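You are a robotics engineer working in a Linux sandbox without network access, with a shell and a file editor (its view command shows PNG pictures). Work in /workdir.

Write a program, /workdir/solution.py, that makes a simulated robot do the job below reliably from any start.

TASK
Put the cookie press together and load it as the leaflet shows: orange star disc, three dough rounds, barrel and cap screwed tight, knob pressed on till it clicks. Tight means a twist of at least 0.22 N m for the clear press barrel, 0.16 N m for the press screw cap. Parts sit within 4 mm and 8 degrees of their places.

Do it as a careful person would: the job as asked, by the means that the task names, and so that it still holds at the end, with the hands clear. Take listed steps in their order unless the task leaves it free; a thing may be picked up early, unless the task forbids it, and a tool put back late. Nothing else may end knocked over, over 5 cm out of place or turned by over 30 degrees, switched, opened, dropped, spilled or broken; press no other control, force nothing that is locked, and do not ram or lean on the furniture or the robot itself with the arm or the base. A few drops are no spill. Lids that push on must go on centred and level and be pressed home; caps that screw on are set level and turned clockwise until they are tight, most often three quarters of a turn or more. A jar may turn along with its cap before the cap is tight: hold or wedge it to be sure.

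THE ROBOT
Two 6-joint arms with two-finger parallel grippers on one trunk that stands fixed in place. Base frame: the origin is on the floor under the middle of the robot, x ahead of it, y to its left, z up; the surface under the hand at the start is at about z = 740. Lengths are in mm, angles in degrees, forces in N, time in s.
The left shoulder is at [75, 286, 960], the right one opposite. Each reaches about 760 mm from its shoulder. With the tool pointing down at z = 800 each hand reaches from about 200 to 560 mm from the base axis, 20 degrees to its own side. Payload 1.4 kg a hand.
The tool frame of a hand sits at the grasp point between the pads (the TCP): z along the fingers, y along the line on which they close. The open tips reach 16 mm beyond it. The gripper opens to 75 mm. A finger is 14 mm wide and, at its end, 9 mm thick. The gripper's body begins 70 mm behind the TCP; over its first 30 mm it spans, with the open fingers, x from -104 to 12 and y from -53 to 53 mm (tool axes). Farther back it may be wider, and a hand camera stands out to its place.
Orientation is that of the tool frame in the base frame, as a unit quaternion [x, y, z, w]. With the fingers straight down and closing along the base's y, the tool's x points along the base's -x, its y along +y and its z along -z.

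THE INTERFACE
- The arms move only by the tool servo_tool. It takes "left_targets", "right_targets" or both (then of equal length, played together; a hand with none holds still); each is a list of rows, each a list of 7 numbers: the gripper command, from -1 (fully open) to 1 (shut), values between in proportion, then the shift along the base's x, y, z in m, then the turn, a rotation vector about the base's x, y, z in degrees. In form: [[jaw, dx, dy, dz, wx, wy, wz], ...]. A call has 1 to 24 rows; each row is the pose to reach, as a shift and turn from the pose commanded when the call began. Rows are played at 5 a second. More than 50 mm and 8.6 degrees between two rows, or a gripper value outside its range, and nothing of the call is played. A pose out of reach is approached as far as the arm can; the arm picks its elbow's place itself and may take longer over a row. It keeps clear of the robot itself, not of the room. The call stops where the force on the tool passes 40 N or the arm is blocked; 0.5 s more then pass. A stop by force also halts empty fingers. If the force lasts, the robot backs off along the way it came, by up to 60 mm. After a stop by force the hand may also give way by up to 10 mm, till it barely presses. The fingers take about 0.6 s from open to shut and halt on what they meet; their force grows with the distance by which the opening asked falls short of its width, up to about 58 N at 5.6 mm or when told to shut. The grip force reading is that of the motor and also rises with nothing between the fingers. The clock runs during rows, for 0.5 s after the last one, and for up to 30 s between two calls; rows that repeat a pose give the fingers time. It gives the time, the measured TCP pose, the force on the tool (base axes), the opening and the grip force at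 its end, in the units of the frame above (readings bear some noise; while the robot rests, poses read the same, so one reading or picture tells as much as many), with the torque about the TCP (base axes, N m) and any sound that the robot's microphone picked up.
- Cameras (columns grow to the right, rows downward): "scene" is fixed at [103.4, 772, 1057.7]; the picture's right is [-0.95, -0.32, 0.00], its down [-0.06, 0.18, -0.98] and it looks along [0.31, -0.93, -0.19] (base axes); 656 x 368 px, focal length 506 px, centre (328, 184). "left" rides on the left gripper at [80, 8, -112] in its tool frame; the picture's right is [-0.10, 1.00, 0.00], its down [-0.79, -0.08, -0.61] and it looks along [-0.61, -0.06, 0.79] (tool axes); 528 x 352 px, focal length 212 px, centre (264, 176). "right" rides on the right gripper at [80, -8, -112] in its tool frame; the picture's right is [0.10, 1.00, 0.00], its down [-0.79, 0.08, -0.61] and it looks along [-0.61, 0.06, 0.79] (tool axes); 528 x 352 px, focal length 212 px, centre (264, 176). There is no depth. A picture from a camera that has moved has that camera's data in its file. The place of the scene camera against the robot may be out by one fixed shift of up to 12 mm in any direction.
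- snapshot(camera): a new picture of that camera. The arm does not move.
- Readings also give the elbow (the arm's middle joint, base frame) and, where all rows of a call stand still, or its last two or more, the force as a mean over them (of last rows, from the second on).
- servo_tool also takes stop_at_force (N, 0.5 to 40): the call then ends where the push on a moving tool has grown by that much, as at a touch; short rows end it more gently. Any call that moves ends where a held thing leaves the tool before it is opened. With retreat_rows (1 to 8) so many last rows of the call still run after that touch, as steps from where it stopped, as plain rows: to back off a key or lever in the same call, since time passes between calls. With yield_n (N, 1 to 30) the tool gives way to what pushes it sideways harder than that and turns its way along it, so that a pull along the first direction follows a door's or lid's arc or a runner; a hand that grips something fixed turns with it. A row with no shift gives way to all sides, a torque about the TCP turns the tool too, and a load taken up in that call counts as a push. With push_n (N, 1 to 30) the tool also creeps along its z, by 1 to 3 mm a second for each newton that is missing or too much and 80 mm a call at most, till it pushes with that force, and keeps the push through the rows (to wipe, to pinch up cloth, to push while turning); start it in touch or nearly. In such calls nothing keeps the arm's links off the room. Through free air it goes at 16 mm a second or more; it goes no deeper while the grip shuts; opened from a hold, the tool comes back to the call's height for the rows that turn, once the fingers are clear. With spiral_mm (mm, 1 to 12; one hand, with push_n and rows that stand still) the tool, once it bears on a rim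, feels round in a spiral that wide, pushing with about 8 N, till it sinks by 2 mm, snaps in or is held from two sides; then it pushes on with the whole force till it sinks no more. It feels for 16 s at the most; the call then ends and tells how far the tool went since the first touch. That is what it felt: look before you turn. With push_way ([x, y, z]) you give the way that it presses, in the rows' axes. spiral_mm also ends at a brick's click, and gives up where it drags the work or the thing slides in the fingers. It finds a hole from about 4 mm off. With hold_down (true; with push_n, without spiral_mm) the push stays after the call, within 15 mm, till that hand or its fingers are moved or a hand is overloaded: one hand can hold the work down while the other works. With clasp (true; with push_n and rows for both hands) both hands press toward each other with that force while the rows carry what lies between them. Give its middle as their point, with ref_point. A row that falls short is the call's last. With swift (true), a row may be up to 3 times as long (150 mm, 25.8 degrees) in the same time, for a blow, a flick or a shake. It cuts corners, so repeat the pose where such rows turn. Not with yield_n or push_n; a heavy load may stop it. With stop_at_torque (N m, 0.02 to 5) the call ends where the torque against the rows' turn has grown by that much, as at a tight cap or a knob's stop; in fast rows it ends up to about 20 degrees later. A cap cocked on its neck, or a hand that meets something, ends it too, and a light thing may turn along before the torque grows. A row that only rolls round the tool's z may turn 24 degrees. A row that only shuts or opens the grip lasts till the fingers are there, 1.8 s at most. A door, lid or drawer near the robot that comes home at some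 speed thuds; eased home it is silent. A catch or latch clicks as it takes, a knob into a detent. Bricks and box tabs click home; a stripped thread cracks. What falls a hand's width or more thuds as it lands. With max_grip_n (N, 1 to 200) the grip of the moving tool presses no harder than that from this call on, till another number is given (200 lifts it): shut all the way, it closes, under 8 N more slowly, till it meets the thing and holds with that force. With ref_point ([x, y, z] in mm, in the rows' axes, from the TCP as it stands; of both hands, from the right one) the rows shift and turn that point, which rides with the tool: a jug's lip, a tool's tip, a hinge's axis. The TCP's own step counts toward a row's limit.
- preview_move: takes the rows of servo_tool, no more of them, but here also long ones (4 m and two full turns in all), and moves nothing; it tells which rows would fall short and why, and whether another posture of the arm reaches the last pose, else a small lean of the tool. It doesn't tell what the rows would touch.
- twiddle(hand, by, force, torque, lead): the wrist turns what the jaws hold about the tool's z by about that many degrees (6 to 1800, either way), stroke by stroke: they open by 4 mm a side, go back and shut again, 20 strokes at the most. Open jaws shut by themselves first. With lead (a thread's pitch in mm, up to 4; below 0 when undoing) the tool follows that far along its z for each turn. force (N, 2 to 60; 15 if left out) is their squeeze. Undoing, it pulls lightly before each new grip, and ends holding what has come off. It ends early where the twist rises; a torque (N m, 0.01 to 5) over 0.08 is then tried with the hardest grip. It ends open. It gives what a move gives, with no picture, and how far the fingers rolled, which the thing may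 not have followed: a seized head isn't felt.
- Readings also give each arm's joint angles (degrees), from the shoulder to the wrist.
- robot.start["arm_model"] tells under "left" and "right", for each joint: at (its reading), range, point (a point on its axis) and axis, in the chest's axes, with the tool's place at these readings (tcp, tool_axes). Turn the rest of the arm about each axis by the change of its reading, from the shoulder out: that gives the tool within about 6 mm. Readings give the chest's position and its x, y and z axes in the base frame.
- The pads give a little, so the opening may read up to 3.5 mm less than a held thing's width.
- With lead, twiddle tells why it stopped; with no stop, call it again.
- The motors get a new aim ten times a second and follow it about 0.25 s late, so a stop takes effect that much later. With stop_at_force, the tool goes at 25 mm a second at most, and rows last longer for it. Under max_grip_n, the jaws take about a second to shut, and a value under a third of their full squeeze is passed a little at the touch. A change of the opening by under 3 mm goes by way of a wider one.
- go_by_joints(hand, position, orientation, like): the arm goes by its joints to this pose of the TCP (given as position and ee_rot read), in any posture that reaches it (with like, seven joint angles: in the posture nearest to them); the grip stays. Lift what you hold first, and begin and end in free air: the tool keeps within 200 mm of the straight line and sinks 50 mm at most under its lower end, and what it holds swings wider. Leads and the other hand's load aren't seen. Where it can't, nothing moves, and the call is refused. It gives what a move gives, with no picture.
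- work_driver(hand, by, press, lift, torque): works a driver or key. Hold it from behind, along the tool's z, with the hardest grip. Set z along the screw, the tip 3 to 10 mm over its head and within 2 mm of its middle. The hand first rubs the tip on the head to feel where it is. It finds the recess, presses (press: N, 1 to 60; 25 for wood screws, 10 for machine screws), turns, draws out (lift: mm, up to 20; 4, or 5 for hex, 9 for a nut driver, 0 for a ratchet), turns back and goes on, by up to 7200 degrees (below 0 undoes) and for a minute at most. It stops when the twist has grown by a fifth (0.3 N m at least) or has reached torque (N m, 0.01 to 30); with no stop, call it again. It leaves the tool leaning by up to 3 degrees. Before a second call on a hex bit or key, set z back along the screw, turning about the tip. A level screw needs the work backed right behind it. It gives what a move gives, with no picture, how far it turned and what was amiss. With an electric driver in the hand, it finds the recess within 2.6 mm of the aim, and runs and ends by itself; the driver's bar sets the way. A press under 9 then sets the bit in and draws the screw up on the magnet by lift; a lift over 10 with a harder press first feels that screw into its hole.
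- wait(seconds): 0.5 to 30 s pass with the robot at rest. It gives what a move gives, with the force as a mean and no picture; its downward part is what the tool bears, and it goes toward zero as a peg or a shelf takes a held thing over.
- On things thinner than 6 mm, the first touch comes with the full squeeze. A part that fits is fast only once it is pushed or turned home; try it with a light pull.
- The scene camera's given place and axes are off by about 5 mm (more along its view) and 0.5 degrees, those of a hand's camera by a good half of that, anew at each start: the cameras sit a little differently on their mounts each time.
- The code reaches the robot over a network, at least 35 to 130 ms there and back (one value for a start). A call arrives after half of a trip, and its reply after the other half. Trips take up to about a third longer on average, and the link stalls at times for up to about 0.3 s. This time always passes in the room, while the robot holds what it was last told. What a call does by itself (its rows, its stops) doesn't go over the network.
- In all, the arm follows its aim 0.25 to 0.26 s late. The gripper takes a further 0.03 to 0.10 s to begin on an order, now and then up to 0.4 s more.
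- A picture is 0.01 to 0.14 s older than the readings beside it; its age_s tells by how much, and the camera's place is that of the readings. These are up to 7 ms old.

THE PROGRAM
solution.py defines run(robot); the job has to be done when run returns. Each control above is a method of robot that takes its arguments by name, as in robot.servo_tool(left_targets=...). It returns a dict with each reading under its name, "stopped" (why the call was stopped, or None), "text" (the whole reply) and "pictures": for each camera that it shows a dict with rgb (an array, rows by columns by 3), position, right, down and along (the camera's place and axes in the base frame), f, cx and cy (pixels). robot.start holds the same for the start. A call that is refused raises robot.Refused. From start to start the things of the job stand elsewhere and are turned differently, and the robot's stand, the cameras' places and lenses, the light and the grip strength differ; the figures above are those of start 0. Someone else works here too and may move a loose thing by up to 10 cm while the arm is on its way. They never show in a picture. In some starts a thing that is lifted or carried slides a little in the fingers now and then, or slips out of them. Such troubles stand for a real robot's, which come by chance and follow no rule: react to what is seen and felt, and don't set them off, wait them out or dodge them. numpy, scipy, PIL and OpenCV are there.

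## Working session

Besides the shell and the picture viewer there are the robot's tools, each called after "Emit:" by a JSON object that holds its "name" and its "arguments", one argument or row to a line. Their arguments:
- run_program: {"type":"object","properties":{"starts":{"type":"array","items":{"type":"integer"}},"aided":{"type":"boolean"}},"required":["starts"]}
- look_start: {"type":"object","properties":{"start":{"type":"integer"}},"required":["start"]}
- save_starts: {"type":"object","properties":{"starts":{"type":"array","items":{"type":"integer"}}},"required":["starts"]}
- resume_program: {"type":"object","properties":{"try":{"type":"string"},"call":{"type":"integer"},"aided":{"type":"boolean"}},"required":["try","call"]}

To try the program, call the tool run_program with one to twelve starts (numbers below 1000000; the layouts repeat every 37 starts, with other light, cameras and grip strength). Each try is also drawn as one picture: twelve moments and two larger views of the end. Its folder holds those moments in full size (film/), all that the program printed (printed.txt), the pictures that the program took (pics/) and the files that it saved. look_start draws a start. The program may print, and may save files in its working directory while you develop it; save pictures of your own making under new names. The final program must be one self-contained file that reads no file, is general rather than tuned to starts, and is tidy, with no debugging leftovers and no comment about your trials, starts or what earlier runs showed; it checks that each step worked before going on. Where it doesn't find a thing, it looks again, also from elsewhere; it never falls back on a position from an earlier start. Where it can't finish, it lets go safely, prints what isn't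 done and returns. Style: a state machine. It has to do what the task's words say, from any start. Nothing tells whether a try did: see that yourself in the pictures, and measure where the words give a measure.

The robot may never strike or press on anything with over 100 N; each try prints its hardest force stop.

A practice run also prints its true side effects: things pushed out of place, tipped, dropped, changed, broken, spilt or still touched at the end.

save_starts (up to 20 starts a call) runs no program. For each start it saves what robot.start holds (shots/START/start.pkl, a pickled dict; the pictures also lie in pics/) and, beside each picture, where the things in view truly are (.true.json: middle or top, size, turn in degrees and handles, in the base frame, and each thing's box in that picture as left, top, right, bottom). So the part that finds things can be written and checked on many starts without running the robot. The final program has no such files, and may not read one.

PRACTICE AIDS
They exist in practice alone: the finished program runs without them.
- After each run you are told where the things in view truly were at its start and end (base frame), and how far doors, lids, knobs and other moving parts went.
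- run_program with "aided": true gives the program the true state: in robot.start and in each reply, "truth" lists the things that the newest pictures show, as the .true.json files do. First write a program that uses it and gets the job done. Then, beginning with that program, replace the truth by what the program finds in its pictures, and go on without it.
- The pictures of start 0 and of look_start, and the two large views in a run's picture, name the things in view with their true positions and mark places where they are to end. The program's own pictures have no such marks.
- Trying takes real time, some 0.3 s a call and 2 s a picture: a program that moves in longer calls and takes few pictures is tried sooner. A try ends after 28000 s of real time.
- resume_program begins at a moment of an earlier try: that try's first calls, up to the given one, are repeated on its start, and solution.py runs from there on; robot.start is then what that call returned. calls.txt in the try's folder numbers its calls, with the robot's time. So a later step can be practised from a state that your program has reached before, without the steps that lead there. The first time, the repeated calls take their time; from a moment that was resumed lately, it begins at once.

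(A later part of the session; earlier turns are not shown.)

Emit:
{"name": "run_program", "arguments": {
  "starts": [100,101,109,120,121,122,123,124,125,126,127,128],
  "aided": true
}}

```text
start 100: the program ran to its end; ended at 783 s after 416 calls; force stops 0; side effects: none; picture: runs/061_start100/film.png
truly, at the start (base frame, mm): press foot ring middle [376.0, 24.0, 752.0], turned 25.0 degrees; orange star disc middle [383.0, 138.0, 760.0], turned -86.0 degrees; cocoa dough round middle [235.0, 39.0, 752.0], turned 70.0 degrees; vanilla dough round middle [539.0, 66.0, 752.0], turned -3.0 degrees; cocoa dough round middle [279.0, -127.0, 755.0], turned 37.0 degrees; press plunger middle [564.0, 155.0, 785.0], turned 62.0 degrees; clear press barrel middle [378.0, 314.0, 787.0], turned 172.0 degrees; press screw cap middle [573.0, -56.0, 748.0], turned 75.0 degrees; red press knob middle [456.0, 218.0, 754.0], turned -81.0 degrees; yellow flower disc middle [303.0, 133.0, 760.0], turned -86.0 degrees; wooden disc rest middle [383.0, 138.0, 749.0], turned -86.0 degrees; blue clover disc middle [463.0, 144.0, 760.0], turned -86.0 degrees; small white board middle [349.0, -79.0, 743.0], turned -92.0 degrees; brown carton middle [288.0, 414.0, 754.0], turned -86.0 degrees; yellow carton middle [398.0, 414.0, 754.0], turned -95.0 degrees; green carton middle [508.0, 414.0, 754.0], turned -87.0 degrees
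truly, at the end (base frame, mm): press foot ring middle [364.0, 22.0, 752.0], turned 18.0 degrees; vanilla dough round middle [365.0, 21.0, 789.0], turned -22.0 degrees; cocoa dough round middle [364.0, 23.0, 765.0], turned 27.0 degrees; press plunger middle [365.0, 23.0, 870.0], turned 31.0 degrees; clear press barrel middle [364.0, 22.0, 800.0], turned -68.0 degrees; press screw cap middle [364.0, 22.0, 845.0], turned -90.0 degrees; red press knob middle [365.0, 22.0, 919.0], turned -67.0 degrees; clear square lid middle [333.0, -372.0, 760.0], turned -90.0 degrees; yellow carton middle [398.0, 414.0, 754.0], turned -95.0 degrees; clear gift box middle [333.0, -572.0, 758.0], turned -90.0 degrees; red divider strip middle [466.0, -477.0, 760.0], turned -90.0 degrees; yellow flower disc middle [303.0, 133.0, 760.0], turned -86.0 degrees; red divider strip middle [499.0, -477.0, 760.0], turned -90.0 degrees; green carton middle [508.0, 414.0, 754.0], turned -87.0 degrees; wooden strip rack middle [516.0, -477.0, 749.0], turned -90.0 degrees; red divider strip middle [532.0, -477.0, 760.0], turned -90.0 degrees
truly, parts that move: pink cookie mailer right inner wall turns from 90 (shut) to 0 (open) degrees: -0 at the start, -0 to -0 on the way, -0 at the end; pink cookie mailer right wall top turns from 90 (shut) to 0 (open) degrees: -0 at the start, -0 to -0 on the way, -0 at the end; pink cookie mailer right outer wall turns from 90 (shut) to 0 (open) degrees: -0 at the start, -0 to -0 on the way, -0 at the end; pink cookie mailer right front ear turns from 90 (shut) to 0 (open) degrees: -0 at the start, -0 to -0 on the way, -0 at the end
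done 8 t 782.6 cpu 132

start 101: the program did not end by itself; ended at 735 s after 398 calls; force stops 0; side effects: press cap is still touched; picture: runs/061_start101/film.png
truly, at the start (base frame, mm): press foot ring middle [596.0, -136.0, 752.0], turned 42.0 degrees; orange star disc middle [494.0, 77.0, 760.0], turned -88.0 degrees; cocoa dough round middle [291.0, -104.0, 756.0], turned -109.0 degrees; vanilla dough round middle [384.0, -32.0, 752.0], turned -77.0 degrees; cocoa dough round middle [354.0, -225.0, 752.0], turned 139.0 degrees; press plunger middle [580.0, -51.0, 785.0], turned -169.0 degrees; clear press barrel middle [468.0, 178.0, 787.0], turned -165.0 degrees; press screw cap middle [503.0, -265.0, 748.0], turned 117.0 degrees; red press knob middle [320.0, -3.0, 754.0], turned -52.0 degrees; yellow flower disc middle [414.0, 74.0, 760.0], turned -88.0 degrees; small white board middle [415.0, -127.0, 743.0], turned -86.0 degrees; wooden disc rest middle [494.0, 77.0, 749.0], turned -88.0 degrees; brown carton middle [338.0, 364.0, 754.0], turned -86.0 degrees; blue clover disc middle [574.0, 80.0, 760.0], turned -88.0 degrees; clear square lid middle [383.0, -422.0, 760.0], turned -90.0 degrees; yellow carton middle [448.0, 364.0, 754.0], turned -95.0 degrees
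truly, at the end (base frame, mm): press foot ring middle [308.0, 84.0, 788.0], turned 53.0 degrees; cocoa dough round middle [308.0, 84.0, 800.0], turned -104.0 degrees; vanilla dough round middle [309.0, 83.0, 824.0], turned -75.0 degrees; cocoa dough round middle [308.0, 82.0, 848.0], turned 158.0 degrees; press plunger middle [309.0, 83.0, 905.0], turned -146.0 degrees; clear press barrel middle [308.0, 83.0, 836.0], turned -29.0 degrees; press screw cap middle [308.0, 83.0, 880.0], turned -27.0 degrees; red press knob middle [320.0, -3.0, 754.0], turned -52.0 degrees; yellow flower disc middle [414.0, 74.0, 760.0], turned -88.0 degrees; wooden disc rest middle [494.0, 77.0, 749.0], turned -88.0 degrees; small white board middle [415.0, -127.0, 743.0], turned -86.0 degrees; clear square lid middle [383.0, -422.0, 760.0], turned -90.0 degrees; blue clover disc middle [574.0, 80.0, 760.0], turned -88.0 degrees; clear gift box middle [383.0, -622.0, 758.0], turned -90.0 degrees; red divider strip middle [516.0, -527.0, 760.0], turned -90.0 degrees; green carton middle [558.0, 364.0, 754.0], turned -87.0 degrees
truly, parts that move: pink cookie mailer right inner wall turns from 90 (shut) to 0 (open) degrees: -0 at the start, -0 to -0 on the way, -0 at the end; pink cookie mailer right wall top turns from 90 (shut) to 0 (open) degrees: -0 at the start, -0 to -0 on the way, -0 at the end; pink cookie mailer right front ear turns from 90 (shut) to 0 (open) degrees: -0 at the start, -0 to -0 on the way, -0 at the end; pink cookie mailer right outer wall turns from 90 (shut) to 0 (open) degrees: -0 at the start, -0 to -0 on the way, -0 at the end; pink cookie mailer front wall turns from 90 (shut) to 0 (open) degrees: 0 at the start, 0 to 0 on the way, 0 at the end; pink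 cookie mailer right lid wing turns from 90 (shut) to 0 (open) degrees: 0 at the start, 0 to 0 on the way, 0 at the end

start 109: the program ran to its end; ended at 1102 s after 551 calls; force stops 0; side effects: none; picture: runs/061_start109/film.png
truly, at the start (base frame, mm): press foot ring middle [350.0, 100.0, 752.0], turned 27.0 degrees; orange star disc middle [338.0, 216.0, 760.0], turned -81.0 degrees; cocoa dough round middle [452.0, -167.0, 752.0], turned -136.0 degrees; vanilla dough round middle [216.0, -125.0, 752.0], turned 29.0 degrees; cocoa dough round middle [422.0, -90.0, 758.0], turned 36.0 degrees; press plunger middle [402.0, -5.0, 785.0], turned 10.0 degrees; clear press barrel middle [492.0, 114.0, 787.0], turned 107.0 degrees; press screw cap middle [582.0, -44.0, 748.0], turned -128.0 degrees; red press knob middle [522.0, 275.0, 754.0], turned 47.0 degrees; small white board middle [363.0, -86.0, 743.0], turned -90.0 degrees; yellow flower disc middle [259.0, 204.0, 760.0], turned -81.0 degrees; wooden disc rest middle [338.0, 216.0, 749.0], turned -81.0 degrees; blue clover disc middle [417.0, 228.0, 760.0], turned -81.0 degrees; clear square lid middle [333.0, -372.0, 760.0], turned -90.0 degrees; brown carton middle [288.0, 414.0, 754.0], turned -86.0 degrees; yellow carton middle [398.0, 414.0, 754.0], turned -95.0 degrees
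truly, at the end (base frame, mm): press foot ring middle [343.0, 94.0, 752.0], turned 16.0 degrees; press plunger middle [343.0, 94.0, 870.0], turned 8.0 degrees; clear press barrel middle [343.0, 94.0, 800.0], turned -104.0 degrees; press screw cap middle [343.0, 94.0, 845.0], turned 71.0 degrees; red press knob middle [343.0, 94.0, 919.0], turned 14.0 degrees; clear square lid middle [333.0, -372.0, 760.0], turned -90.0 degrees; yellow flower disc middle [259.0, 204.0, 760.0], turned -81.0 degrees; clear gift box middle [333.0, -572.0, 758.0], turned -90.0 degrees; wooden disc rest middle [338.0, 216.0, 749.0], turned -81.0 degrees; red divider strip middle [466.0, -477.0, 760.0], turned -90.0 degrees; blue clover disc middle [417.0, 228.0, 760.0], turned -81.0 degrees; red divider strip middle [499.0, -477.0, 760.0], turned -90.0 degrees; wooden strip rack middle [516.0, -477.0, 749.0], turned -90.0 degrees; red divider strip middle [532.0, -477.0, 760.0], turned -90.0 degrees; pink cookie mailer front wall middle [270.0, 709.0, 741.0], turned to 0.0 degrees (shut 90.0, open 0.0); small white board middle [363.0, -86.0, 743.0], turned -90.0 degrees
truly, parts that move: pink cookie mailer right inner wall turns from 90 (shut) to 0 (open) degrees: -0 at the start, -0 to -0 on the way, -0 at the end; pink cookie mailer right wall top turns from 90 (shut) to 0 (open) degrees: -0 at the start, -0 to -0 on the way, -0 at the end; pink cookie mailer right front ear turns from 90 (shut) to 0 (open) degrees: -0 at the start, -0 to -0 on the way, -0 at the end; pink cookie mailer front wall turns from 90 (shut) to 0 (open) degrees: 0 at the start, 0 to 0 on the way, 0 at the end
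line_up: the right hand lost its load
relocate: the right hand lost its load
done 8 t 1102.0 cpu 386

start 120: the program ran to its end; ended at 818 s after 453 calls; force stops 0; side effects: none; picture: runs/061_start120/film.png
truly, at the start (base frame, mm): press foot ring middle [624.0, -19.0, 752.0], turned -56.0 degrees; orange star disc middle [418.0, 14.0, 760.0], turned -90.0 degrees; cocoa dough round middle [500.0, -147.0, 752.0], turned 22.0 degrees; vanilla dough round middle [373.0, -183.0, 755.0], turned 167.0 degrees; cocoa dough round middle [532.0, -320.0, 752.0], turned -30.0 degrees; press plunger middle [553.0, 160.0, 785.0], turned -58.0 degrees; clear press barrel middle [394.0, -113.0, 787.0], turned 170.0 degrees; press screw cap middle [635.0, -179.0, 748.0], turned -76.0 degrees; red press knob middle [503.0, 85.0, 754.0], turned 91.0 degrees; yellow flower disc middle [338.0, 14.0, 760.0], turned -90.0 degrees; wooden disc rest middle [418.0, 14.0, 749.0], turned -90.0 degrees; blue clover disc middle [498.0, 14.0, 760.0], turned -90.0 degrees; small white board middle [413.0, -236.0, 743.0], turned -90.0 degrees; brown carton middle [338.0, 264.0, 754.0], turned -86.0 degrees; yellow carton middle [448.0, 264.0, 754.0], turned -95.0 degrees; green carton middle [558.0, 264.0, 754.0], turned -87.0 degrees
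truly, at the end (base frame, mm): press foot ring middle [329.0, 107.0, 752.0], turned -35.0 degrees; cocoa dough round middle [329.0, 106.0, 765.0], turned 52.0 degrees; vanilla dough round middle [327.0, 108.0, 789.0], turned -171.0 degrees; cocoa dough round middle [329.0, 106.0, 813.0], turned 17.0 degrees; press plunger middle [328.0, 107.0, 870.0], turned -85.0 degrees; clear press barrel middle [329.0, 107.0, 800.0], turned -105.0 degrees; press screw cap middle [329.0, 107.0, 845.0], turned 141.0 degrees; red press knob middle [328.0, 107.0, 919.0], turned -177.0 degrees; pink cookie mailer right front ear middle [321.0, 447.0, 741.0], turned to -0.0 degrees (shut 90.0, open 0.0); brown carton middle [338.0, 264.0, 754.0], turned -86.0 degrees; pink cookie mailer right inner wall middle [400.0, 373.0, 741.0], turned to -0.0 degrees (shut 90.0, open 0.0); pink cookie mailer right outer wall middle [400.0, 436.0, 741.0], turned to -0.0 degrees (shut 90.0, open 0.0); clear square lid middle [383.0, -522.0, 760.0], turned -90.0 degrees; pink cookie mailer front wall middle [320.0, 559.0, 741.0], turned to 0.0 degrees (shut 90.0, open 0.0); yellow carton middle [448.0, 264.0, 754.0], turned -95.0 degrees; small white board middle [413.0, -236.0, 743.0], turned -90.0 degrees
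truly, parts that move: pink cookie mailer right inner wall turns from 90 (shut) to 0 (open) degrees: -0 at the start, -0 to -0 on the way, -0 at the end; pink cookie mailer right wall top turns from 90 (shut) to 0 (open) degrees: -0 at the start, -0 to -0 on the way, -0 at the end; pink cookie mailer right front ear turns from 90 (shut) to 0 (open) degrees: -0 at the start, -0 to -0 on the way, -0 at the end; pink cookie mailer right outer wall turns from 90 (shut) to 0 (open) degrees: -0 at the start, -0 to -0 on the way, -0 at the end; pink cookie mailer right back ear turns from 90 (shut) to 0 (open) degrees: 0 at the start, 0 to 0 on the way, 0 at the end; pink cookie mailer front wall turns from 90 (shut) to 0 (open) degrees: 0 at the start, 0 to 0 on the way, 0 at the end
done 8 t 818.3 cpu 119

start 121: the program ran to its end; ended at 888 s after 491 calls; force stops 0; side effects: none; picture: runs/061_start121/film.png
truly, at the start (base frame, mm): press foot ring middle [358.0, -42.0, 752.0], turned -1.0 degrees; orange star disc middle [486.0, 68.0, 760.0], turned -78.0 degrees; cocoa dough round middle [537.0, -259.0, 752.0], turned 151.0 degrees; vanilla dough round middle [507.0, -119.0, 756.0], turned 31.0 degrees; cocoa dough round middle [441.0, -95.0, 752.0], turned 13.0 degrees; press plunger middle [618.0, -54.0, 785.0], turned -88.0 degrees; clear press barrel middle [657.0, -117.0, 787.0], turned 1.0 degrees; press screw cap middle [624.0, -201.0, 748.0], turned 62.0 degrees; red press knob middle [547.0, -30.0, 754.0], turned -151.0 degrees; yellow flower disc middle [408.0, 50.0, 760.0], turned -78.0 degrees; small white board middle [437.0, -167.0, 743.0], turned -89.0 degrees; clear square lid middle [383.0, -472.0, 760.0],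 turned -90.0 degrees; wooden disc rest middle [486.0, 68.0, 749.0], turned -78.0 degrees; brown carton middle [338.0, 314.0, 754.0], turned -86.0 degrees; blue clover disc middle [564.0, 85.0, 760.0], turned -78.0 degrees; yellow carton middle [448.0, 314.0, 754.0], turned -95.0 degrees
truly, at the end (base frame, mm): press foot ring middle [370.0, -56.0, 752.0], turned -10.0 degrees; orange star disc middle [369.0, -56.0, 750.0], turned -154.0 degrees; cocoa dough round middle [370.0, -56.0, 813.0], turned -107.0 degrees; vanilla dough round middle [369.0, -56.0, 789.0], turned 123.0 degrees; cocoa dough round middle [369.0, -57.0, 765.0], turned 32.0 degrees; press plunger middle [370.0, -56.0, 870.0], turned -106.0 degrees; clear press barrel middle [370.0, -56.0, 800.0], turned -174.0 degrees; press screw cap middle [370.0, -56.0, 845.0], turned -99.0 degrees; red press knob middle [370.0, -56.0, 919.0], turned -143.0 degrees; brown carton middle [338.0, 314.0, 754.0], turned -86.0 degrees; clear square lid middle [383.0, -472.0, 760.0], turned -90.0 degrees; pink cookie mailer right inner wall middle [400.0, 423.0, 741.0], turned to -0.0 degrees (shut 90.0, open 0.0); pink cookie mailer right outer wall middle [400.0, 486.0, 741.0], turned to -0.0 degrees (shut 90.0, open 0.0); yellow carton middle [448.0, 314.0, 754.0], turned -95.0 degrees; pink cookie mailer right back ear middle [479.0, 497.0, 741.0], turned to 0.0 degrees (shut 90.0, open 0.0); pink cookie mailer middle [400.0, 609.0, 741.0], turned -90.0 degrees
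truly, parts that move: pink cookie mailer right inner wall turns from 90 (shut) to 0 (open) degrees: -0 at the start, -0 to -0 on the way, -0 at the end; pink cookie mailer right wall top turns from 90 (shut) to 0 (open) degrees: -0 at the start, -0 to -0 on the way, -0 at the end; pink cookie mailer right front ear turns from 90 (shut) to 0 (open) degrees: -0 at the start, -0 to -0 on the way, -0 at the end; pink cookie mailer right outer wall turns from 90 (shut) to 0 (open) degrees: -0 at the start, -0 to -0 on the way, -0 at the end; pink cookie mailer front wall turns from 90 (shut) to 0 (open) degrees: 0 at the start, 0 to 0 on the way, 0 at the end; pink cookie mailer right back ear turns from 90 (shut) to 0 (open) degrees: 0 at the start, 0 to 0 on the way, 0 at the end
done 8 t 887.7 cpu 140

start 122: the program ran to its end; ended at 869 s after 478 calls; force stops 0; side effects: none; picture: runs/061_start122/film.png
truly, at the start (base frame, mm): press foot ring middle [357.0, -200.0, 752.0], turned 7.0 degrees; orange star disc middle [415.0, 55.0, 760.0], turned -90.0 degrees; cocoa dough round middle [271.0, -58.0, 755.0], turned -35.0 degrees; vanilla dough round middle [260.0, -175.0, 752.0], turned 175.0 degrees; cocoa dough round middle [607.0, 10.0, 752.0], turned 177.0 degrees; press plunger middle [257.0, 109.0, 785.0], turned -109.0 degrees; clear press barrel middle [470.0, 169.0, 787.0], turned -37.0 degrees; press screw cap middle [523.0, -177.0, 748.0], turned -172.0 degrees; red press knob middle [580.0, 89.0, 754.0], turned 138.0 degrees; pink cookie mailer right front ear middle [271.0, 497.0, 741.0], turned to -0.0 degrees (shut 90.0, open 0.0); pink cookie mailer right wall top middle [350.0, 454.0, 741.0], turned to -0.0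 degrees (shut 90.0, open 0.0); pink cookie mailer right inner wall middle [350.0, 423.0, 741.0], turned to -0.0 degrees (shut 90.0, open 0.0); pink cookie mailer right outer wall middle [350.0, 486.0, 741.0], turned to -0.0 degrees (shut 90.0, open 0.0); small white board middle [398.0, -51.0, 743.0], turned -78.0 degrees; brown carton middle [288.0, 314.0, 754.0], turned -86.0 degrees; pink cookie mailer front wall middle [270.0, 609.0, 741.0], turned to 0.0 degrees (shut 90.0, open 0.0)
truly, at the end (base frame, mm): press foot ring middle [365.0, -202.0, 752.0], turned -3.0 degrees; cocoa dough round middle [364.0, -201.0, 765.0], turned -71.0 degrees; vanilla dough round middle [364.0, -201.0, 789.0], turned 130.0 degrees; cocoa dough round middle [364.0, -201.0, 813.0], turned -168.0 degrees; press plunger middle [365.0, -202.0, 870.0], turned 167.0 degrees; clear press barrel middle [365.0, -202.0, 800.0], turned 82.0 degrees; press screw cap middle [365.0, -202.0, 845.0], turned 2.0 degrees; red press knob middle [365.0, -202.0, 919.0], turned 158.0 degrees; brown carton middle [288.0, 314.0, 754.0], turned -86.0 degrees; pink cookie mailer right front ear middle [271.0, 497.0, 741.0], turned to -0.0 degrees (shut 90.0, open 0.0); clear square lid middle [333.0, -472.0, 760.0], turned -90.0 degrees; pink cookie mailer right inner wall middle [350.0, 423.0, 741.0], turned to -0.0 degrees (shut 90.0, open 0.0); pink cookie mailer right wall top middle [350.0, 454.0, 741.0], turned to -0.0 degrees (shut 90.0, open 0.0); pink cookie mailer right outer wall middle [350.0, 486.0, 741.0], turned to -0.0 degrees (shut 90.0, open 0.0); yellow carton middle [398.0, 314.0, 754.0], turned -95.0 degrees; pink cookie mailer front wall middle [270.0, 609.0, 741.0], turned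 to 0.0 degrees (shut 90.0, open 0.0)
truly, parts that move: pink cookie mailer right front ear turns from 90 (shut) to 0 (open) degrees: -0 at the start, -0 to -0 on the way, -0 at the end; pink cookie mailer right wall top turns from 90 (shut) to 0 (open) degrees: -0 at the start, -0 to -0 on the way, -0 at the end; pink cookie mailer right inner wall turns from 90 (shut) to 0 (open) degrees: -0 at the start, -0 to -0 on the way, -0 at the end; pink cookie mailer right outer wall turns from 90 (shut) to 0 (open) degrees: -0 at the start, -0 to -0 on the way, -0 at the end; pink cookie mailer front wall turns from 90 (shut) to 0 (open) degrees: 0 at the start, 0 to 0 on the way, 0 at the end
done 8 t 869.1 cpu 136

start 123: the program ran to its end; ended at 773 s after 446 calls; force stops 0; side effects: none; picture: runs/061_start123/film.png
truly, at the start (base frame, mm): press foot ring middle [264.0, 87.0, 752.0], turned 2.0 degrees; orange star disc middle [384.0, 217.0, 760.0], turned -93.0 degrees; cocoa dough round middle [304.0, -41.0, 755.0], turned 79.0 degrees; vanilla dough round middle [606.0, 32.0, 752.0], turned -102.0 degrees; cocoa dough round middle [529.0, 50.0, 752.0], turned -112.0 degrees; press plunger middle [531.0, 330.0, 785.0], turned -77.0 degrees; clear press barrel middle [552.0, 186.0, 787.0], turned 65.0 degrees; press screw cap middle [434.0, 80.0, 748.0], turned 43.0 degrees; red press knob middle [409.0, 336.0, 754.0], turned -96.0 degrees; yellow flower disc middle [304.0, 221.0, 760.0], turned -93.0 degrees; wooden disc rest middle [384.0, 217.0, 749.0], turned -93.0 degrees; blue clover disc middle [464.0, 214.0, 760.0], turned -93.0 degrees; brown carton middle [288.0, 464.0, 754.0], turned -86.0 degrees; small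 white board middle [430.0, -45.0, 743.0], turned -88.0 degrees; yellow carton middle [398.0, 464.0, 754.0], turned -95.0 degrees; green carton middle [508.0, 464.0, 754.0], turned -87.0 degrees
truly, at the end (base frame, mm): press foot ring middle [344.0, 40.0, 752.0], turned -23.0 degrees; cocoa dough round middle [343.0, 40.0, 765.0], turned 109.0 degrees; vanilla dough round middle [345.0, 41.0, 789.0], turned -53.0 degrees; cocoa dough round middle [343.0, 40.0, 813.0], turned 120.0 degrees; press plunger middle [344.0, 40.0, 870.0], turned -161.0 degrees; clear press barrel middle [344.0, 40.0, 800.0], turned -55.0 degrees; press screw cap middle [344.0, 40.0, 845.0], turned -158.0 degrees; red press knob middle [344.0, 40.0, 919.0], turned -146.0 degrees; brown carton middle [288.0, 464.0, 754.0], turned -86.0 degrees; clear square lid middle [333.0, -322.0, 760.0], turned -90.0 degrees; yellow flower disc middle [304.0, 221.0, 760.0], turned -93.0 degrees; yellow carton middle [398.0, 464.0, 754.0], turned -95.0 degrees; clear gift box middle [333.0, -522.0, 758.0], turned -90.0 degrees; wooden disc rest middle [384.0, 217.0, 749.0], turned -93.0 degrees; pink cookie mailer right inner wall middle [350.0, 573.0, 741.0], turned to -0.0 degrees (shut 90.0, open 0.0); red divider strip middle [466.0, -427.0, 760.0], turned -90.0 degrees
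truly, parts that move: pink cookie mailer right inner wall turns from 90 (shut) to 0 (open) degrees: -0 at the start, -0 to -0 on the way, -0 at the end; pink cookie mailer right wall top turns from 90 (shut) to 0 (open) degrees: -0 at the start, -0 to -0 on the way, -0 at the end
fetch: the fingers met something on their way to the barrel
done 8 t 773.2 cpu 117

start 124: the program ran to its end; ended at 882 s after 489 calls; force stops 0; side effects: none; picture: runs/061_start124/film.png
truly, at the start (base frame, mm): press foot ring middle [509.0, 322.0, 752.0], turned -71.0 degrees; orange star disc middle [467.0, 201.0, 760.0], turned -84.0 degrees; cocoa dough round middle [476.0, -114.0, 752.0], turned -10.0 degrees; vanilla dough round middle [431.0, -7.0, 758.0], turned -111.0 degrees; cocoa dough round middle [626.0, 171.0, 752.0], turned 68.0 degrees; press plunger middle [515.0, 114.0, 785.0], turned 119.0 degrees; clear press barrel middle [426.0, 94.0, 787.0], turned 40.0 degrees; press screw cap middle [686.0, -106.0, 748.0], turned 154.0 degrees; red press knob middle [689.0, 344.0, 754.0], turned -126.0 degrees; yellow flower disc middle [388.0, 192.0, 760.0], turned -84.0 degrees; clear square lid middle [433.0, -322.0, 760.0], turned -90.0 degrees; wooden disc rest middle [467.0, 201.0, 749.0], turned -84.0 degrees; clear gift box middle [433.0, -522.0, 758.0], turned -90.0 degrees; brown carton middle [388.0, 464.0, 754.0], turned -86.0 degrees; blue clover disc middle [547.0, 210.0, 760.0], turned -84.0 degrees; yellow carton middle [498.0, 464.0, 754.0], turned -95.0 degrees
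truly, at the end (base frame, mm): press foot ring middle [373.0, -86.0, 752.0], turned -91.0 degrees; cocoa dough round middle [374.0, -86.0, 765.0], turned -4.0 degrees; vanilla dough round middle [373.0, -85.0, 789.0], turned -114.0 degrees; cocoa dough round middle [374.0, -85.0, 813.0], turned 42.0 degrees; press plunger middle [373.0, -86.0, 870.0], turned 83.0 degrees; clear press barrel middle [373.0, -86.0, 800.0], turned 88.0 degrees; press screw cap middle [373.0, -86.0, 845.0], turned -60.0 degrees; red press knob middle [372.0, -86.0, 919.0], turned -116.0 degrees; clear square lid middle [433.0, -322.0, 760.0], turned -90.0 degrees; clear gift box middle [433.0, -522.0, 758.0], turned -90.0 degrees; yellow flower disc middle [388.0, 192.0, 760.0], turned -84.0 degrees; wooden disc rest middle [467.0, 201.0, 749.0], turned -84.0 degrees; red divider strip middle [566.0, -427.0, 760.0], turned -90.0 degrees; red divider strip middle [599.0, -427.0, 760.0], turned -90.0 degrees; blue clover disc middle [547.0, 210.0, 760.0], turned -84.0 degrees
truly, parts that move: pink cookie mailer right inner wall turns from 90 (shut) to 0 (open) degrees: -0 at the start, -0 to -0 on the way, -0 at the end; pink cookie mailer right front ear turns from 90 (shut) to 0 (open) degrees: -0 at the start, -0 to -0 on the way, -0 at the end; pink cookie mailer right lid wing turns from 90 (shut) to 0 (open) degrees: 0 at the start, 0 to 0 on the way, 0 at the end
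done 8 t 882.3 cpu 128

start 125: the program ran to its end; ended at 924 s after 503 calls; force stops 0; side effects: none; picture: runs/061_start125/film.png
truly, at the start (base frame, mm): press foot ring middle [548.0, -141.0, 752.0], turned 164.0 degrees; orange star disc middle [476.0, -50.0, 760.0], turned -92.0 degrees; cocoa dough round middle [572.0, -323.0, 752.0], turned -104.0 degrees; vanilla dough round middle [369.0, -128.0, 752.0], turned 145.0 degrees; cocoa dough round middle [559.0, -261.0, 757.0], turned 2.0 degrees; press plunger middle [441.0, -316.0, 785.0], turned -68.0 degrees; clear press barrel middle [653.0, 31.0, 787.0], turned -172.0 degrees; press screw cap middle [673.0, -245.0, 748.0], turned 105.0 degrees; red press knob middle [548.0, 81.0, 754.0], turned -41.0 degrees; yellow flower disc middle [396.0, -47.0, 760.0], turned -92.0 degrees; brown carton middle [388.0, 264.0, 754.0], turned -86.0 degrees; wooden disc rest middle [476.0, -50.0, 749.0], turned -92.0 degrees; yellow carton middle [498.0, 264.0, 754.0], turned -95.0 degrees; blue clover disc middle [556.0, -52.0, 760.0], turned -92.0 degrees; clear square lid middle [433.0, -522.0, 760.0], turned -90.0 degrees; pink cookie mailer right inner wall middle [450.0, 373.0, 741.0], turned to -0.0 degrees (shut 90.0, open 0.0)
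truly, at the end (base frame, mm): press foot ring middle [364.0, 39.0, 752.0], turned -81.0 degrees; cocoa dough round middle [364.0, 39.0, 813.0], turned -14.0 degrees; vanilla dough round middle [363.0, 39.0, 789.0], turned 117.0 degrees; cocoa dough round middle [363.0, 38.0, 765.0], turned 73.0 degrees; press plunger middle [365.0, 39.0, 870.0], turned -99.0 degrees; clear press barrel middle [364.0, 39.0, 800.0], turned 51.0 degrees; press screw cap middle [364.0, 39.0, 845.0], turned -33.0 degrees; red press knob middle [365.0, 39.0, 919.0], turned -57.0 degrees; brown carton middle [388.0, 264.0, 754.0], turned -86.0 degrees; pink cookie mailer front wall middle [370.0, 559.0, 741.0], turned to 0.0 degrees (shut 90.0, open 0.0); pink cookie mailer right inner wall middle [450.0, 373.0, 741.0], turned to -0.0 degrees (shut 90.0, open 0.0); pink cookie mailer right outer wall middle [450.0, 436.0, 741.0], turned to -0.0 degrees (shut 90.0, open 0.0); clear square lid middle [433.0, -522.0, 760.0], turned -90.0 degrees; small white board middle [445.0, -234.0, 743.0], turned -91.0 degrees; pink cookie mailer middle [450.0, 559.0, 741.0], turned -90.0 degrees; yellow carton middle [498.0, 264.0, 754.0], turned -95.0 degrees
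truly, parts that move: pink cookie mailer right inner wall turns from 90 (shut) to 0 (open) degrees: -0 at the start, -0 to -0 on the way, -0 at the end; pink cookie mailer right front ear turns from 90 (shut) to 0 (open) degrees: -0 at the start, -0 to -0 on the way, -0 at the end; pink cookie mailer right wall top turns from 90 (shut) to 0 (open) degrees: -0 at the start, -0 to -0 on the way, -0 at the end; pink cookie mailer right outer wall turns from 90 (shut) to 0 (open) degrees: -0 at the start, -0 to -0 on the way, -0 at the end; pink cookie mailer front wall turns from 90 (shut) to 0 (open) degrees: 0 at the start, 0 to 0 on the way, 0 at the end
done 8 t 923.9 cpu 143

start 126: the program ran to its end; ended at 1007 s after 561 calls; force stops 0; side effects: none; picture: runs/061_start126/film.png
truly, at the start (base frame, mm): press foot ring middle [510.0, -19.0, 752.0], turned -93.0 degrees; orange star disc middle [294.0, 49.0, 760.0], turned -84.0 degrees; cocoa dough round middle [530.0, -269.0, 752.0], turned -159.0 degrees; vanilla dough round middle [203.0, -80.0, 752.0], turned 127.0 degrees; cocoa dough round middle [239.0, -277.0, 752.0], turned 148.0 degrees; press plunger middle [280.0, -104.0, 785.0], turned 57.0 degrees; clear press barrel middle [410.0, 146.0, 787.0], turned 50.0 degrees; press screw cap middle [539.0, -147.0, 748.0], turned 144.0 degrees; red press knob middle [383.0, -88.0, 754.0], turned -90.0 degrees; yellow flower disc middle [214.0, 41.0, 760.0], turned -84.0 degrees; wooden disc rest middle [294.0, 49.0, 749.0], turned -84.0 degrees; small white board middle [313.0, -186.0, 743.0], turned -90.0 degrees; blue clover disc middle [373.0, 57.0, 760.0], turned -84.0 degrees; clear square lid middle [283.0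, -472.0, 760.0], turned -90.0 degrees; brown carton middle [238.0, 314.0, 754.0], turned -86.0 degrees; yellow carton middle [348.0, 314.0, 754.0], turned -95.0 degrees
truly, at the end (base frame, mm): press foot ring middle [380.0, -26.0, 752.0], turned 49.0 degrees; orange star disc middle [380.0, -27.0, 750.0], turned -97.0 degrees; cocoa dough round middle [379.0, -25.0, 813.0], turned -124.0 degrees; vanilla dough round middle [380.0, -27.0, 789.0], turned 147.0 degrees; cocoa dough round middle [380.0, -25.0, 765.0], turned -177.0 degrees; press plunger middle [380.0, -25.0, 870.0], turned 54.0 degrees; clear press barrel middle [380.0, -26.0, 800.0], turned -170.0 degrees; press screw cap middle [380.0, -26.0, 845.0], turned -155.0 degrees; red press knob middle [380.0, -25.0, 919.0], turned -52.0 degrees; clear square lid middle [283.0, -472.0, 760.0], turned -90.0 degrees; small white board middle [313.0, -186.0, 743.0], turned -90.0 degrees; red divider strip middle [416.0, -577.0, 760.0], turned -90.0 degrees; red divider strip middle [449.0, -577.0, 760.0], turned -90.0 degrees; clear gift box middle [283.0, -672.0, 758.0], turned -90.0 degrees; wooden strip rack middle [466.0, -577.0, 749.0], turned -90.0 degrees; red divider strip middle [482.0, -577.0, 760.0], turned -90.0 degrees
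truly, parts that move: pink cookie mailer right inner wall turns from 90 (shut) to 0 (open) degrees: -0 at the start, -0 to -0 on the way, -0 at the end; pink cookie mailer right wall top turns from 90 (shut) to 0 (open) degrees: -0 at the start, -0 to -0 on the way, -0 at the end; pink cookie mailer right outer wall turns from 90 (shut) to 0 (open) degrees: -0 at the start, -0 to -0 on the way, -0 at the end; pink cookie mailer right lid wing turns from 90 (shut) to 0 (open) degrees: 0 at the start, 0 to 0 on the way, 0 at the end; pink cookie mailer right back ear turns from 90 (shut) to 0 (open) degrees: 0 at the start, 0 to 0 on the way, 0 at the end; pink cookie mailer right front ear turns from 90 (shut) to 0 (open) degrees: -0 at the start, -0 to -0 on the way, -0 at the end; pink cookie mailer lid turns from 90 (shut) to 0 (open) degrees: -0 at the start, -0 to -0 on the way, -0 at the end; pink cookie mailer front wall turns from 90 (shut) to 0 (open) degrees: 0 at the start, 0 to 0 on the way, 0 at the end
done 8 t 1007.1 cpu 180

start 127: the program ran to its end; ended at 937 s after 494 calls; force stops 0; side effects: none; picture: runs/061_start127/film.png
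truly, at the start (base frame, mm): press foot ring middle [540.0, 170.0, 752.0], turned -28.0 degrees; orange star disc middle [355.0, 202.0, 760.0], turned -99.0 degrees; cocoa dough round middle [423.0, -21.0, 758.0], turned 120.0 degrees; vanilla dough round middle [332.0, 64.0, 752.0], turned -166.0 degrees; cocoa dough round middle [265.0, 75.0, 752.0], turned 178.0 degrees; press plunger middle [403.0, 297.0, 785.0], turned -110.0 degrees; clear press barrel middle [562.0, 65.0, 787.0], turned 34.0 degrees; press screw cap middle [362.0, -119.0, 748.0], turned -93.0 degrees; red press knob middle [429.0, 93.0, 754.0], turned -120.0 degrees; blue clover disc middle [434.0, 189.0, 760.0], turned -99.0 degrees; wooden disc rest middle [355.0, 202.0, 749.0], turned -99.0 degrees; yellow flower disc middle [276.0, 215.0, 760.0], turned -99.0 degrees; clear gift box middle [333.0, -522.0, 758.0], turned -90.0 degrees; clear square lid middle [333.0, -322.0, 760.0], turned -90.0 degrees; red divider strip middle [466.0, -427.0, 760.0], turned -90.0 degrees; red divider strip middle [499.0, -427.0, 760.0], turned -90.0 degrees
truly, at the end (base frame, mm): press foot ring middle [287.0, -119.0, 752.0], turned -117.0 degrees; cocoa dough round middle [288.0, -118.0, 765.0], turned 154.0 degrees; vanilla dough round middle [287.0, -119.0, 789.0], turned 167.0 degrees; cocoa dough round middle [288.0, -118.0, 813.0], turned 91.0 degrees; press plunger middle [286.0, -120.0, 870.0], turned 176.0 degrees; clear press barrel middle [287.0, -119.0, 800.0], turned 158.0 degrees; press screw cap middle [287.0, -119.0, 845.0], turned 85.0 degrees; clear square lid middle [333.0, -322.0, 760.0], turned -90.0 degrees; yellow flower disc middle [276.0, 215.0, 760.0], turned -99.0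 degrees; clear gift box middle [333.0, -522.0, 758.0], turned -90.0 degrees; wooden disc rest middle [355.0, 202.0, 749.0], turned -99.0 degrees; red divider strip middle [466.0, -427.0, 760.0], turned -90.0 degrees; red divider strip middle [499.0, -427.0, 760.0], turned -90.0 degrees; blue clover disc middle [434.0, 189.0, 760.0], turned -99.0 degrees; wooden strip rack middle [516.0, -427.0, 749.0], turned -90.0 degrees; red divider strip middle [532.0, -427.0, 760.0], turned -90.0 degrees
truly, parts that move: pink cookie mailer right inner wall turns from 90 (shut) to 0 (open) degrees: -0 at the start, -0 to -0 on the way, -0 at the end; pink cookie mailer right wall top turns from 90 (shut) to 0 (open) degrees: -0 at the start, -0 to -0 on the way, -0 at the end; pink cookie mailer right front ear turns from 90 (shut) to 0 (open) degrees: -0 at the start, -0 to -0 on the way, -0 at the end
feel_disc: the disc doesn't lie flat
done 8 t 937.1 cpu 177

start 128: the program ran to its end; ended at 1010 s after 525 calls; force stops 0; side effects: none; picture: runs/061_start128/film.png
truly, at the start (base frame, mm): press foot ring middle [269.0, -75.0, 752.0], turned 62.0 degrees; orange star disc middle [393.0, 61.0, 760.0], turned -84.0 degrees; cocoa dough round middle [235.0, -244.0, 755.0], turned -175.0 degrees; vanilla dough round middle [350.0, -271.0, 752.0], turned 97.0 degrees; cocoa dough round middle [383.0, -87.0, 752.0], turned 77.0 degrees; press plunger middle [526.0, -221.0, 785.0], turned -135.0 degrees; clear press barrel middle [564.0, 188.0, 787.0], turned 113.0 degrees; press screw cap middle [558.0, -50.0, 748.0], turned 180.0 degrees; red press knob middle [455.0, 161.0, 754.0], turned 41.0 degrees; yellow flower disc middle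 [313.0, 52.0, 760.0], turned -84.0 degrees; wooden disc rest middle [393.0, 61.0, 749.0], turned -84.0 degrees; blue clover disc middle [472.0, 69.0, 760.0], turned -84.0 degrees; small white board middle [334.0, -193.0, 743.0], turned -90.0 degrees; brown carton middle [288.0, 314.0, 754.0], turned -86.0 degrees; yellow carton middle [398.0, 314.0, 754.0], turned -95.0 degrees; green carton middle [508.0, 314.0, 754.0], turned -87.0 degrees
truly, at the end (base frame, mm): press foot ring middle [306.0, -11.0, 752.0], turned 66.0 degrees; cocoa dough round middle [307.0, -12.0, 813.0], turned 137.0 degrees; vanilla dough round middle [306.0, -10.0, 789.0], turned 115.0 degrees; cocoa dough round middle [306.0, -10.0, 765.0], turned 91.0 degrees; press plunger middle [306.0, -11.0, 870.0], turned -36.0 degrees; clear press barrel middle [306.0, -11.0, 800.0], turned -22.0 degrees; press screw cap middle [306.0, -11.0, 845.0], turned 21.0 degrees; red press knob middle [306.0, -11.0, 919.0], turned 7.0 degrees; brown carton middle [288.0, 314.0, 754.0], turned -86.0 degrees; pink cookie mailer right inner wall middle [350.0, 423.0, 741.0], turned to -0.0 degrees (shut 90.0, open 0.0); clear square lid middle [333.0, -472.0, 760.0], turned -90.0 degrees; pink cookie mailer right outer wall middle [350.0, 486.0, 741.0], turned to -0.0 degrees (shut 90.0, open 0.0); yellow carton middle [398.0, 314.0, 754.0], turned -95.0 degrees; pink cookie mailer right back ear middle [429.0, 497.0, 741.0], turned to 0.0 degrees (shut 90.0, open 0.0); small white board middle [334.0, -193.0, 743.0], turned -90.0 degrees; pink cookie mailer middle [350.0, 609.0, 741.0], turned -90.0 degrees
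truly, parts that move: pink cookie mailer right inner wall turns from 90 (shut) to 0 (open) degrees: -0 at the start, -0 to -0 on the way, -0 at the end; pink cookie mailer right wall top turns from 90 (shut) to 0 (open) degrees: -0 at the start, -0 to -0 on the way, -0 at the end; pink cookie mailer right outer wall turns from 90 (shut) to 0 (open) degrees: -0 at the start, -0 to -0 on the way, -0 at the end; pink cookie mailer right front ear turns from 90 (shut) to 0 (open) degrees: -0 at the start, -0 to -0 on the way, -0 at the end; pink cookie mailer right back ear turns from 90 (shut) to 0 (open) degrees: 0 at the start, 0 to 0 on the way, 0 at the end
feel_disc: the disc doesn't lie flat
tighten: the left hand lost its load
done 8 t 1010.1 cpu 192
```

```bash
cd /workdir; ls; ls runs | tail -15; ls runs/061_start101; tail -n 40 runs/061_start101/log.txt; echo; tail -n 15 runs/061_start101/calls.txt; cat runs/061_start101/printed.txt | tail -n 20
```

```text
dev
pics
runs
shots
solution.py
src
start0
tmp
060_start32
060_start5
060_start6
061_start100
061_start101
061_start109
061_start120
061_start121
061_start122
061_start123
061_start124
061_start125
061_start126
061_start127
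061_start128
calls.txt
film
film.png
job_113.pkl
job_139.pkl
job_179.pkl
job_197.pkl
job_218.pkl
job_243.pkl
job_264.pkl
job_288.pkl
job_30.pkl
job_316.pkl
job_344.pkl
job_365.pkl
job_48.pkl
job_88.pkl
log.txt
pics
printed.txt
solution.py
350 t634    . l {'push_n': 8} tcp [311.   82.3 857.5] yaw-40 F [ 1.6 -2.   9.8] Tz 0.04 w 56.9  
351 t638    . l {'push_n': 8} tcp [310.8  83.7 857. ] yaw-150 F [-1.  -1.5 11.4] Tz 0.08 w 56.9  
357 t650   measure press True q0.37 [310.7  83.1 740. ] moved [-0.1  0.2  0. ] true [312, 83, 752] y58 T0 z740 
359 t653   settle [-0.1 -0.4  0.2] -> [-0.1 -0.4  0.2] 0 calls
360 t655    . l {'max_grip_n': 200} tcp [310.9  82.6 860.5] yaw69 F [ 1.8 -0.1  1.4] Tz 0.04 w 56.7  
361 t658    . l {'push_n': 8} tcp [309.7  80.4 858.3] yaw-40 F [-1.7  0.4  8.8] Tz 0.02 w 56.7  
362 t661    . l {'push_n': 8} tcp [310.1  82.3 858. ] yaw-151 F [-1.3 -1.6 10.3] Tz 0.05 w 56.7  
365 t665 TIGHTEN cap
366 t670    . l {} tcp [263.  105.7 958.8] yaw-9 F [-0.7 -0.4 -0.6] Tz -0.02 w 74.8  
367 t674    . l {} tcp [311.1  82.4 911.6] yaw69 F [ 0.9 -0.4  1.3] Tz -0.04 w 74.8  
368 t674   measure press True q0.37 [309.4  80.7 740. ] moved [-0.4  0.   0. ] true [311, 80, 752] y50 T0 z740 
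369 t675    . l {} tcp [310.7  81.3 888.4] yaw69 F [ 0.3 -0.3  0.5] Tz -0.04 w 74.8  
370 t677    . l {} tcp [309.9  81.  861.5] yaw69 F [-0.5  0.1  0.5] Tz -0.02 w 74.8  
370 t677   settle [0.5 0.3 1. ] -> [0.5 0.3 1. ] 0 calls
371 t679    . l {'max_grip_n': 200} tcp [310.4  80.9 861.2] yaw69 F [ 0.5 -0.8  1.3] Tz 0.01 w 55.2  
373 t681    . l {} foot [300.7  85.7 741.8] yaw69 F [ 0.1 -0.3 -3.6] Tz 0.01 w 55.2  
374 t682    . l {} foot [311.8  82.  788.5] yaw69 F [ 0.5 -0.8 -3.7] Tz -0.01 w 55.2  
375 t684    . l {} foot [319.8 159.7 860.1] yaw82 F [-0.3 -0.8 -2.6] Tz 0.03 w 55.2  
377 t699    . r {} tcp [276.2  81.8 904.2] yaw60 F [ 0.7 -1.2  1.9] Tz -0.02 w 74.6  
378 t700    . r {} tcp [275.2  80.6 875.8] yaw61 F [ 0.3  0.3 -0.6] Tz -0.02 w 74.6  
379 t702    . r {} tcp [294.4 116.  880. ] yaw61 F [-0.5 -1.  -1.2] Tz 0.0 w 74.6  
380 t704    . r {} tcp [318.6 156.  873.5] yaw61 F [-2.4 -1.2  1.1] Tz -0.03 w 74.6  
380 t704   settle [ 0.7 -0.2  1.1] -> [ 0.7 -0.2  1.1] 0 calls
381 t706    . r {'max_grip_n': 200} tcp [319.2 156.3 872.3] yaw61 F [-0.1  0.3  2.1] Tz -0.04 w 57.3  
382 t711    . l {'stop_at_torque': 0.15} foot [320.1 159.  862.7] yaw16 F [-3.1  2.5 -5.8] Tz 0.04 w 55.2  
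383 t716    . l {'stop_at_torque': 0.15} foot [322.6 158.6 862.1] yaw-17 F [-0.3  0.4 -2.2] Tz -0.05 w 55.2 stopped in row 13 (left hand): the torque grew by the amount asked; the commanded pose is  
384 t717    . l {} foot [322.3 158.2 862.1] yaw-18 F [-0.3  0.  -1.3] Tz 0.2 w 55.2  
385 t718    . l {} foot [322.8 158.1 861.8] yaw-21 F [-0.8 -0.1 -2.1] Tz 0.2 w 55.2  
386 t719    . l {} foot [323.4 157.4 861.4] yaw-23 F [ 0.6  0.9 -2.1] Tz 0.24 w 55.2  
387 t720    . l {} foot [323.6 157.4 861.1] yaw-25 F [-0.1  0.8 -1.9] Tz 0.25 w 55.2  
388 t720    . l {} foot [323.1 157.6 860.2] yaw-28 F [-1.4  1.  -3. ] Tz 0.24 w 55.2  
389 t722    . l {} foot [323.9 157.6 859.9] yaw-30 F [ 1.   0.1 -1.3] Tz 0.31 w 55.2  
390 t722    . l {} foot [323.3 157.3 859.8] yaw-33 F [-3.   0.5 -3.7] Tz 0.37 w 55.2  
391 t724    . l {} foot [323.9 156.9 859.6] yaw-34 F [ 1.  -1.3 -1.4] Tz 0.46 w 55.2  
392 t724    . l {} foot [326.5 155.3 859.4] yaw-36 F [ 2.2 -1.8 -0.8] Tz 0.58 w 55.2  
393 t726    . r {} tcp [323.4 154.  872.5] yaw59 F [ 0.6 -0.4  0.6] Tz -0.07 w 75.0  
394 t728    . r {} tcp [277.7  81.8 880.4] yaw60 F [ 0.4  0.8 -0.4] Tz -0.03 w 75.0  
395 t732    . r {} tcp [ 255.8 -383.7  984.7] yaw-21 F [ 0.7  0.7 -1.2] Tz -0.03 w 75.0  
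396 t734    . r {} tcp [ 229.2 -390.4 1001.1] yaw-25 F [-0.1  0.6 -1.2] Tz -0.06 w 75.0  
397 t735    . l {} foot [304.9  84.2 774.8] yaw-42 F [ 0.5  0.2 -1.5] Tz -0.04 w 55.2  

384 716.6 s servo_tool
385 717.6 s servo_tool
386 718.6 s servo_tool
387 719.5 s servo_tool
388 720.5 s servo_tool
389 721.5 s servo_tool
390 722.5 s servo_tool
391 723.5 s servo_tool
392 724.5 s servo_tool
393 725.5 s servo_tool
394 727.5 s servo_tool
395 732.5 s servo_tool
396 733.5 s servo_tool
397 735.1 s servo_tool
398 735.1 s snapshot
```

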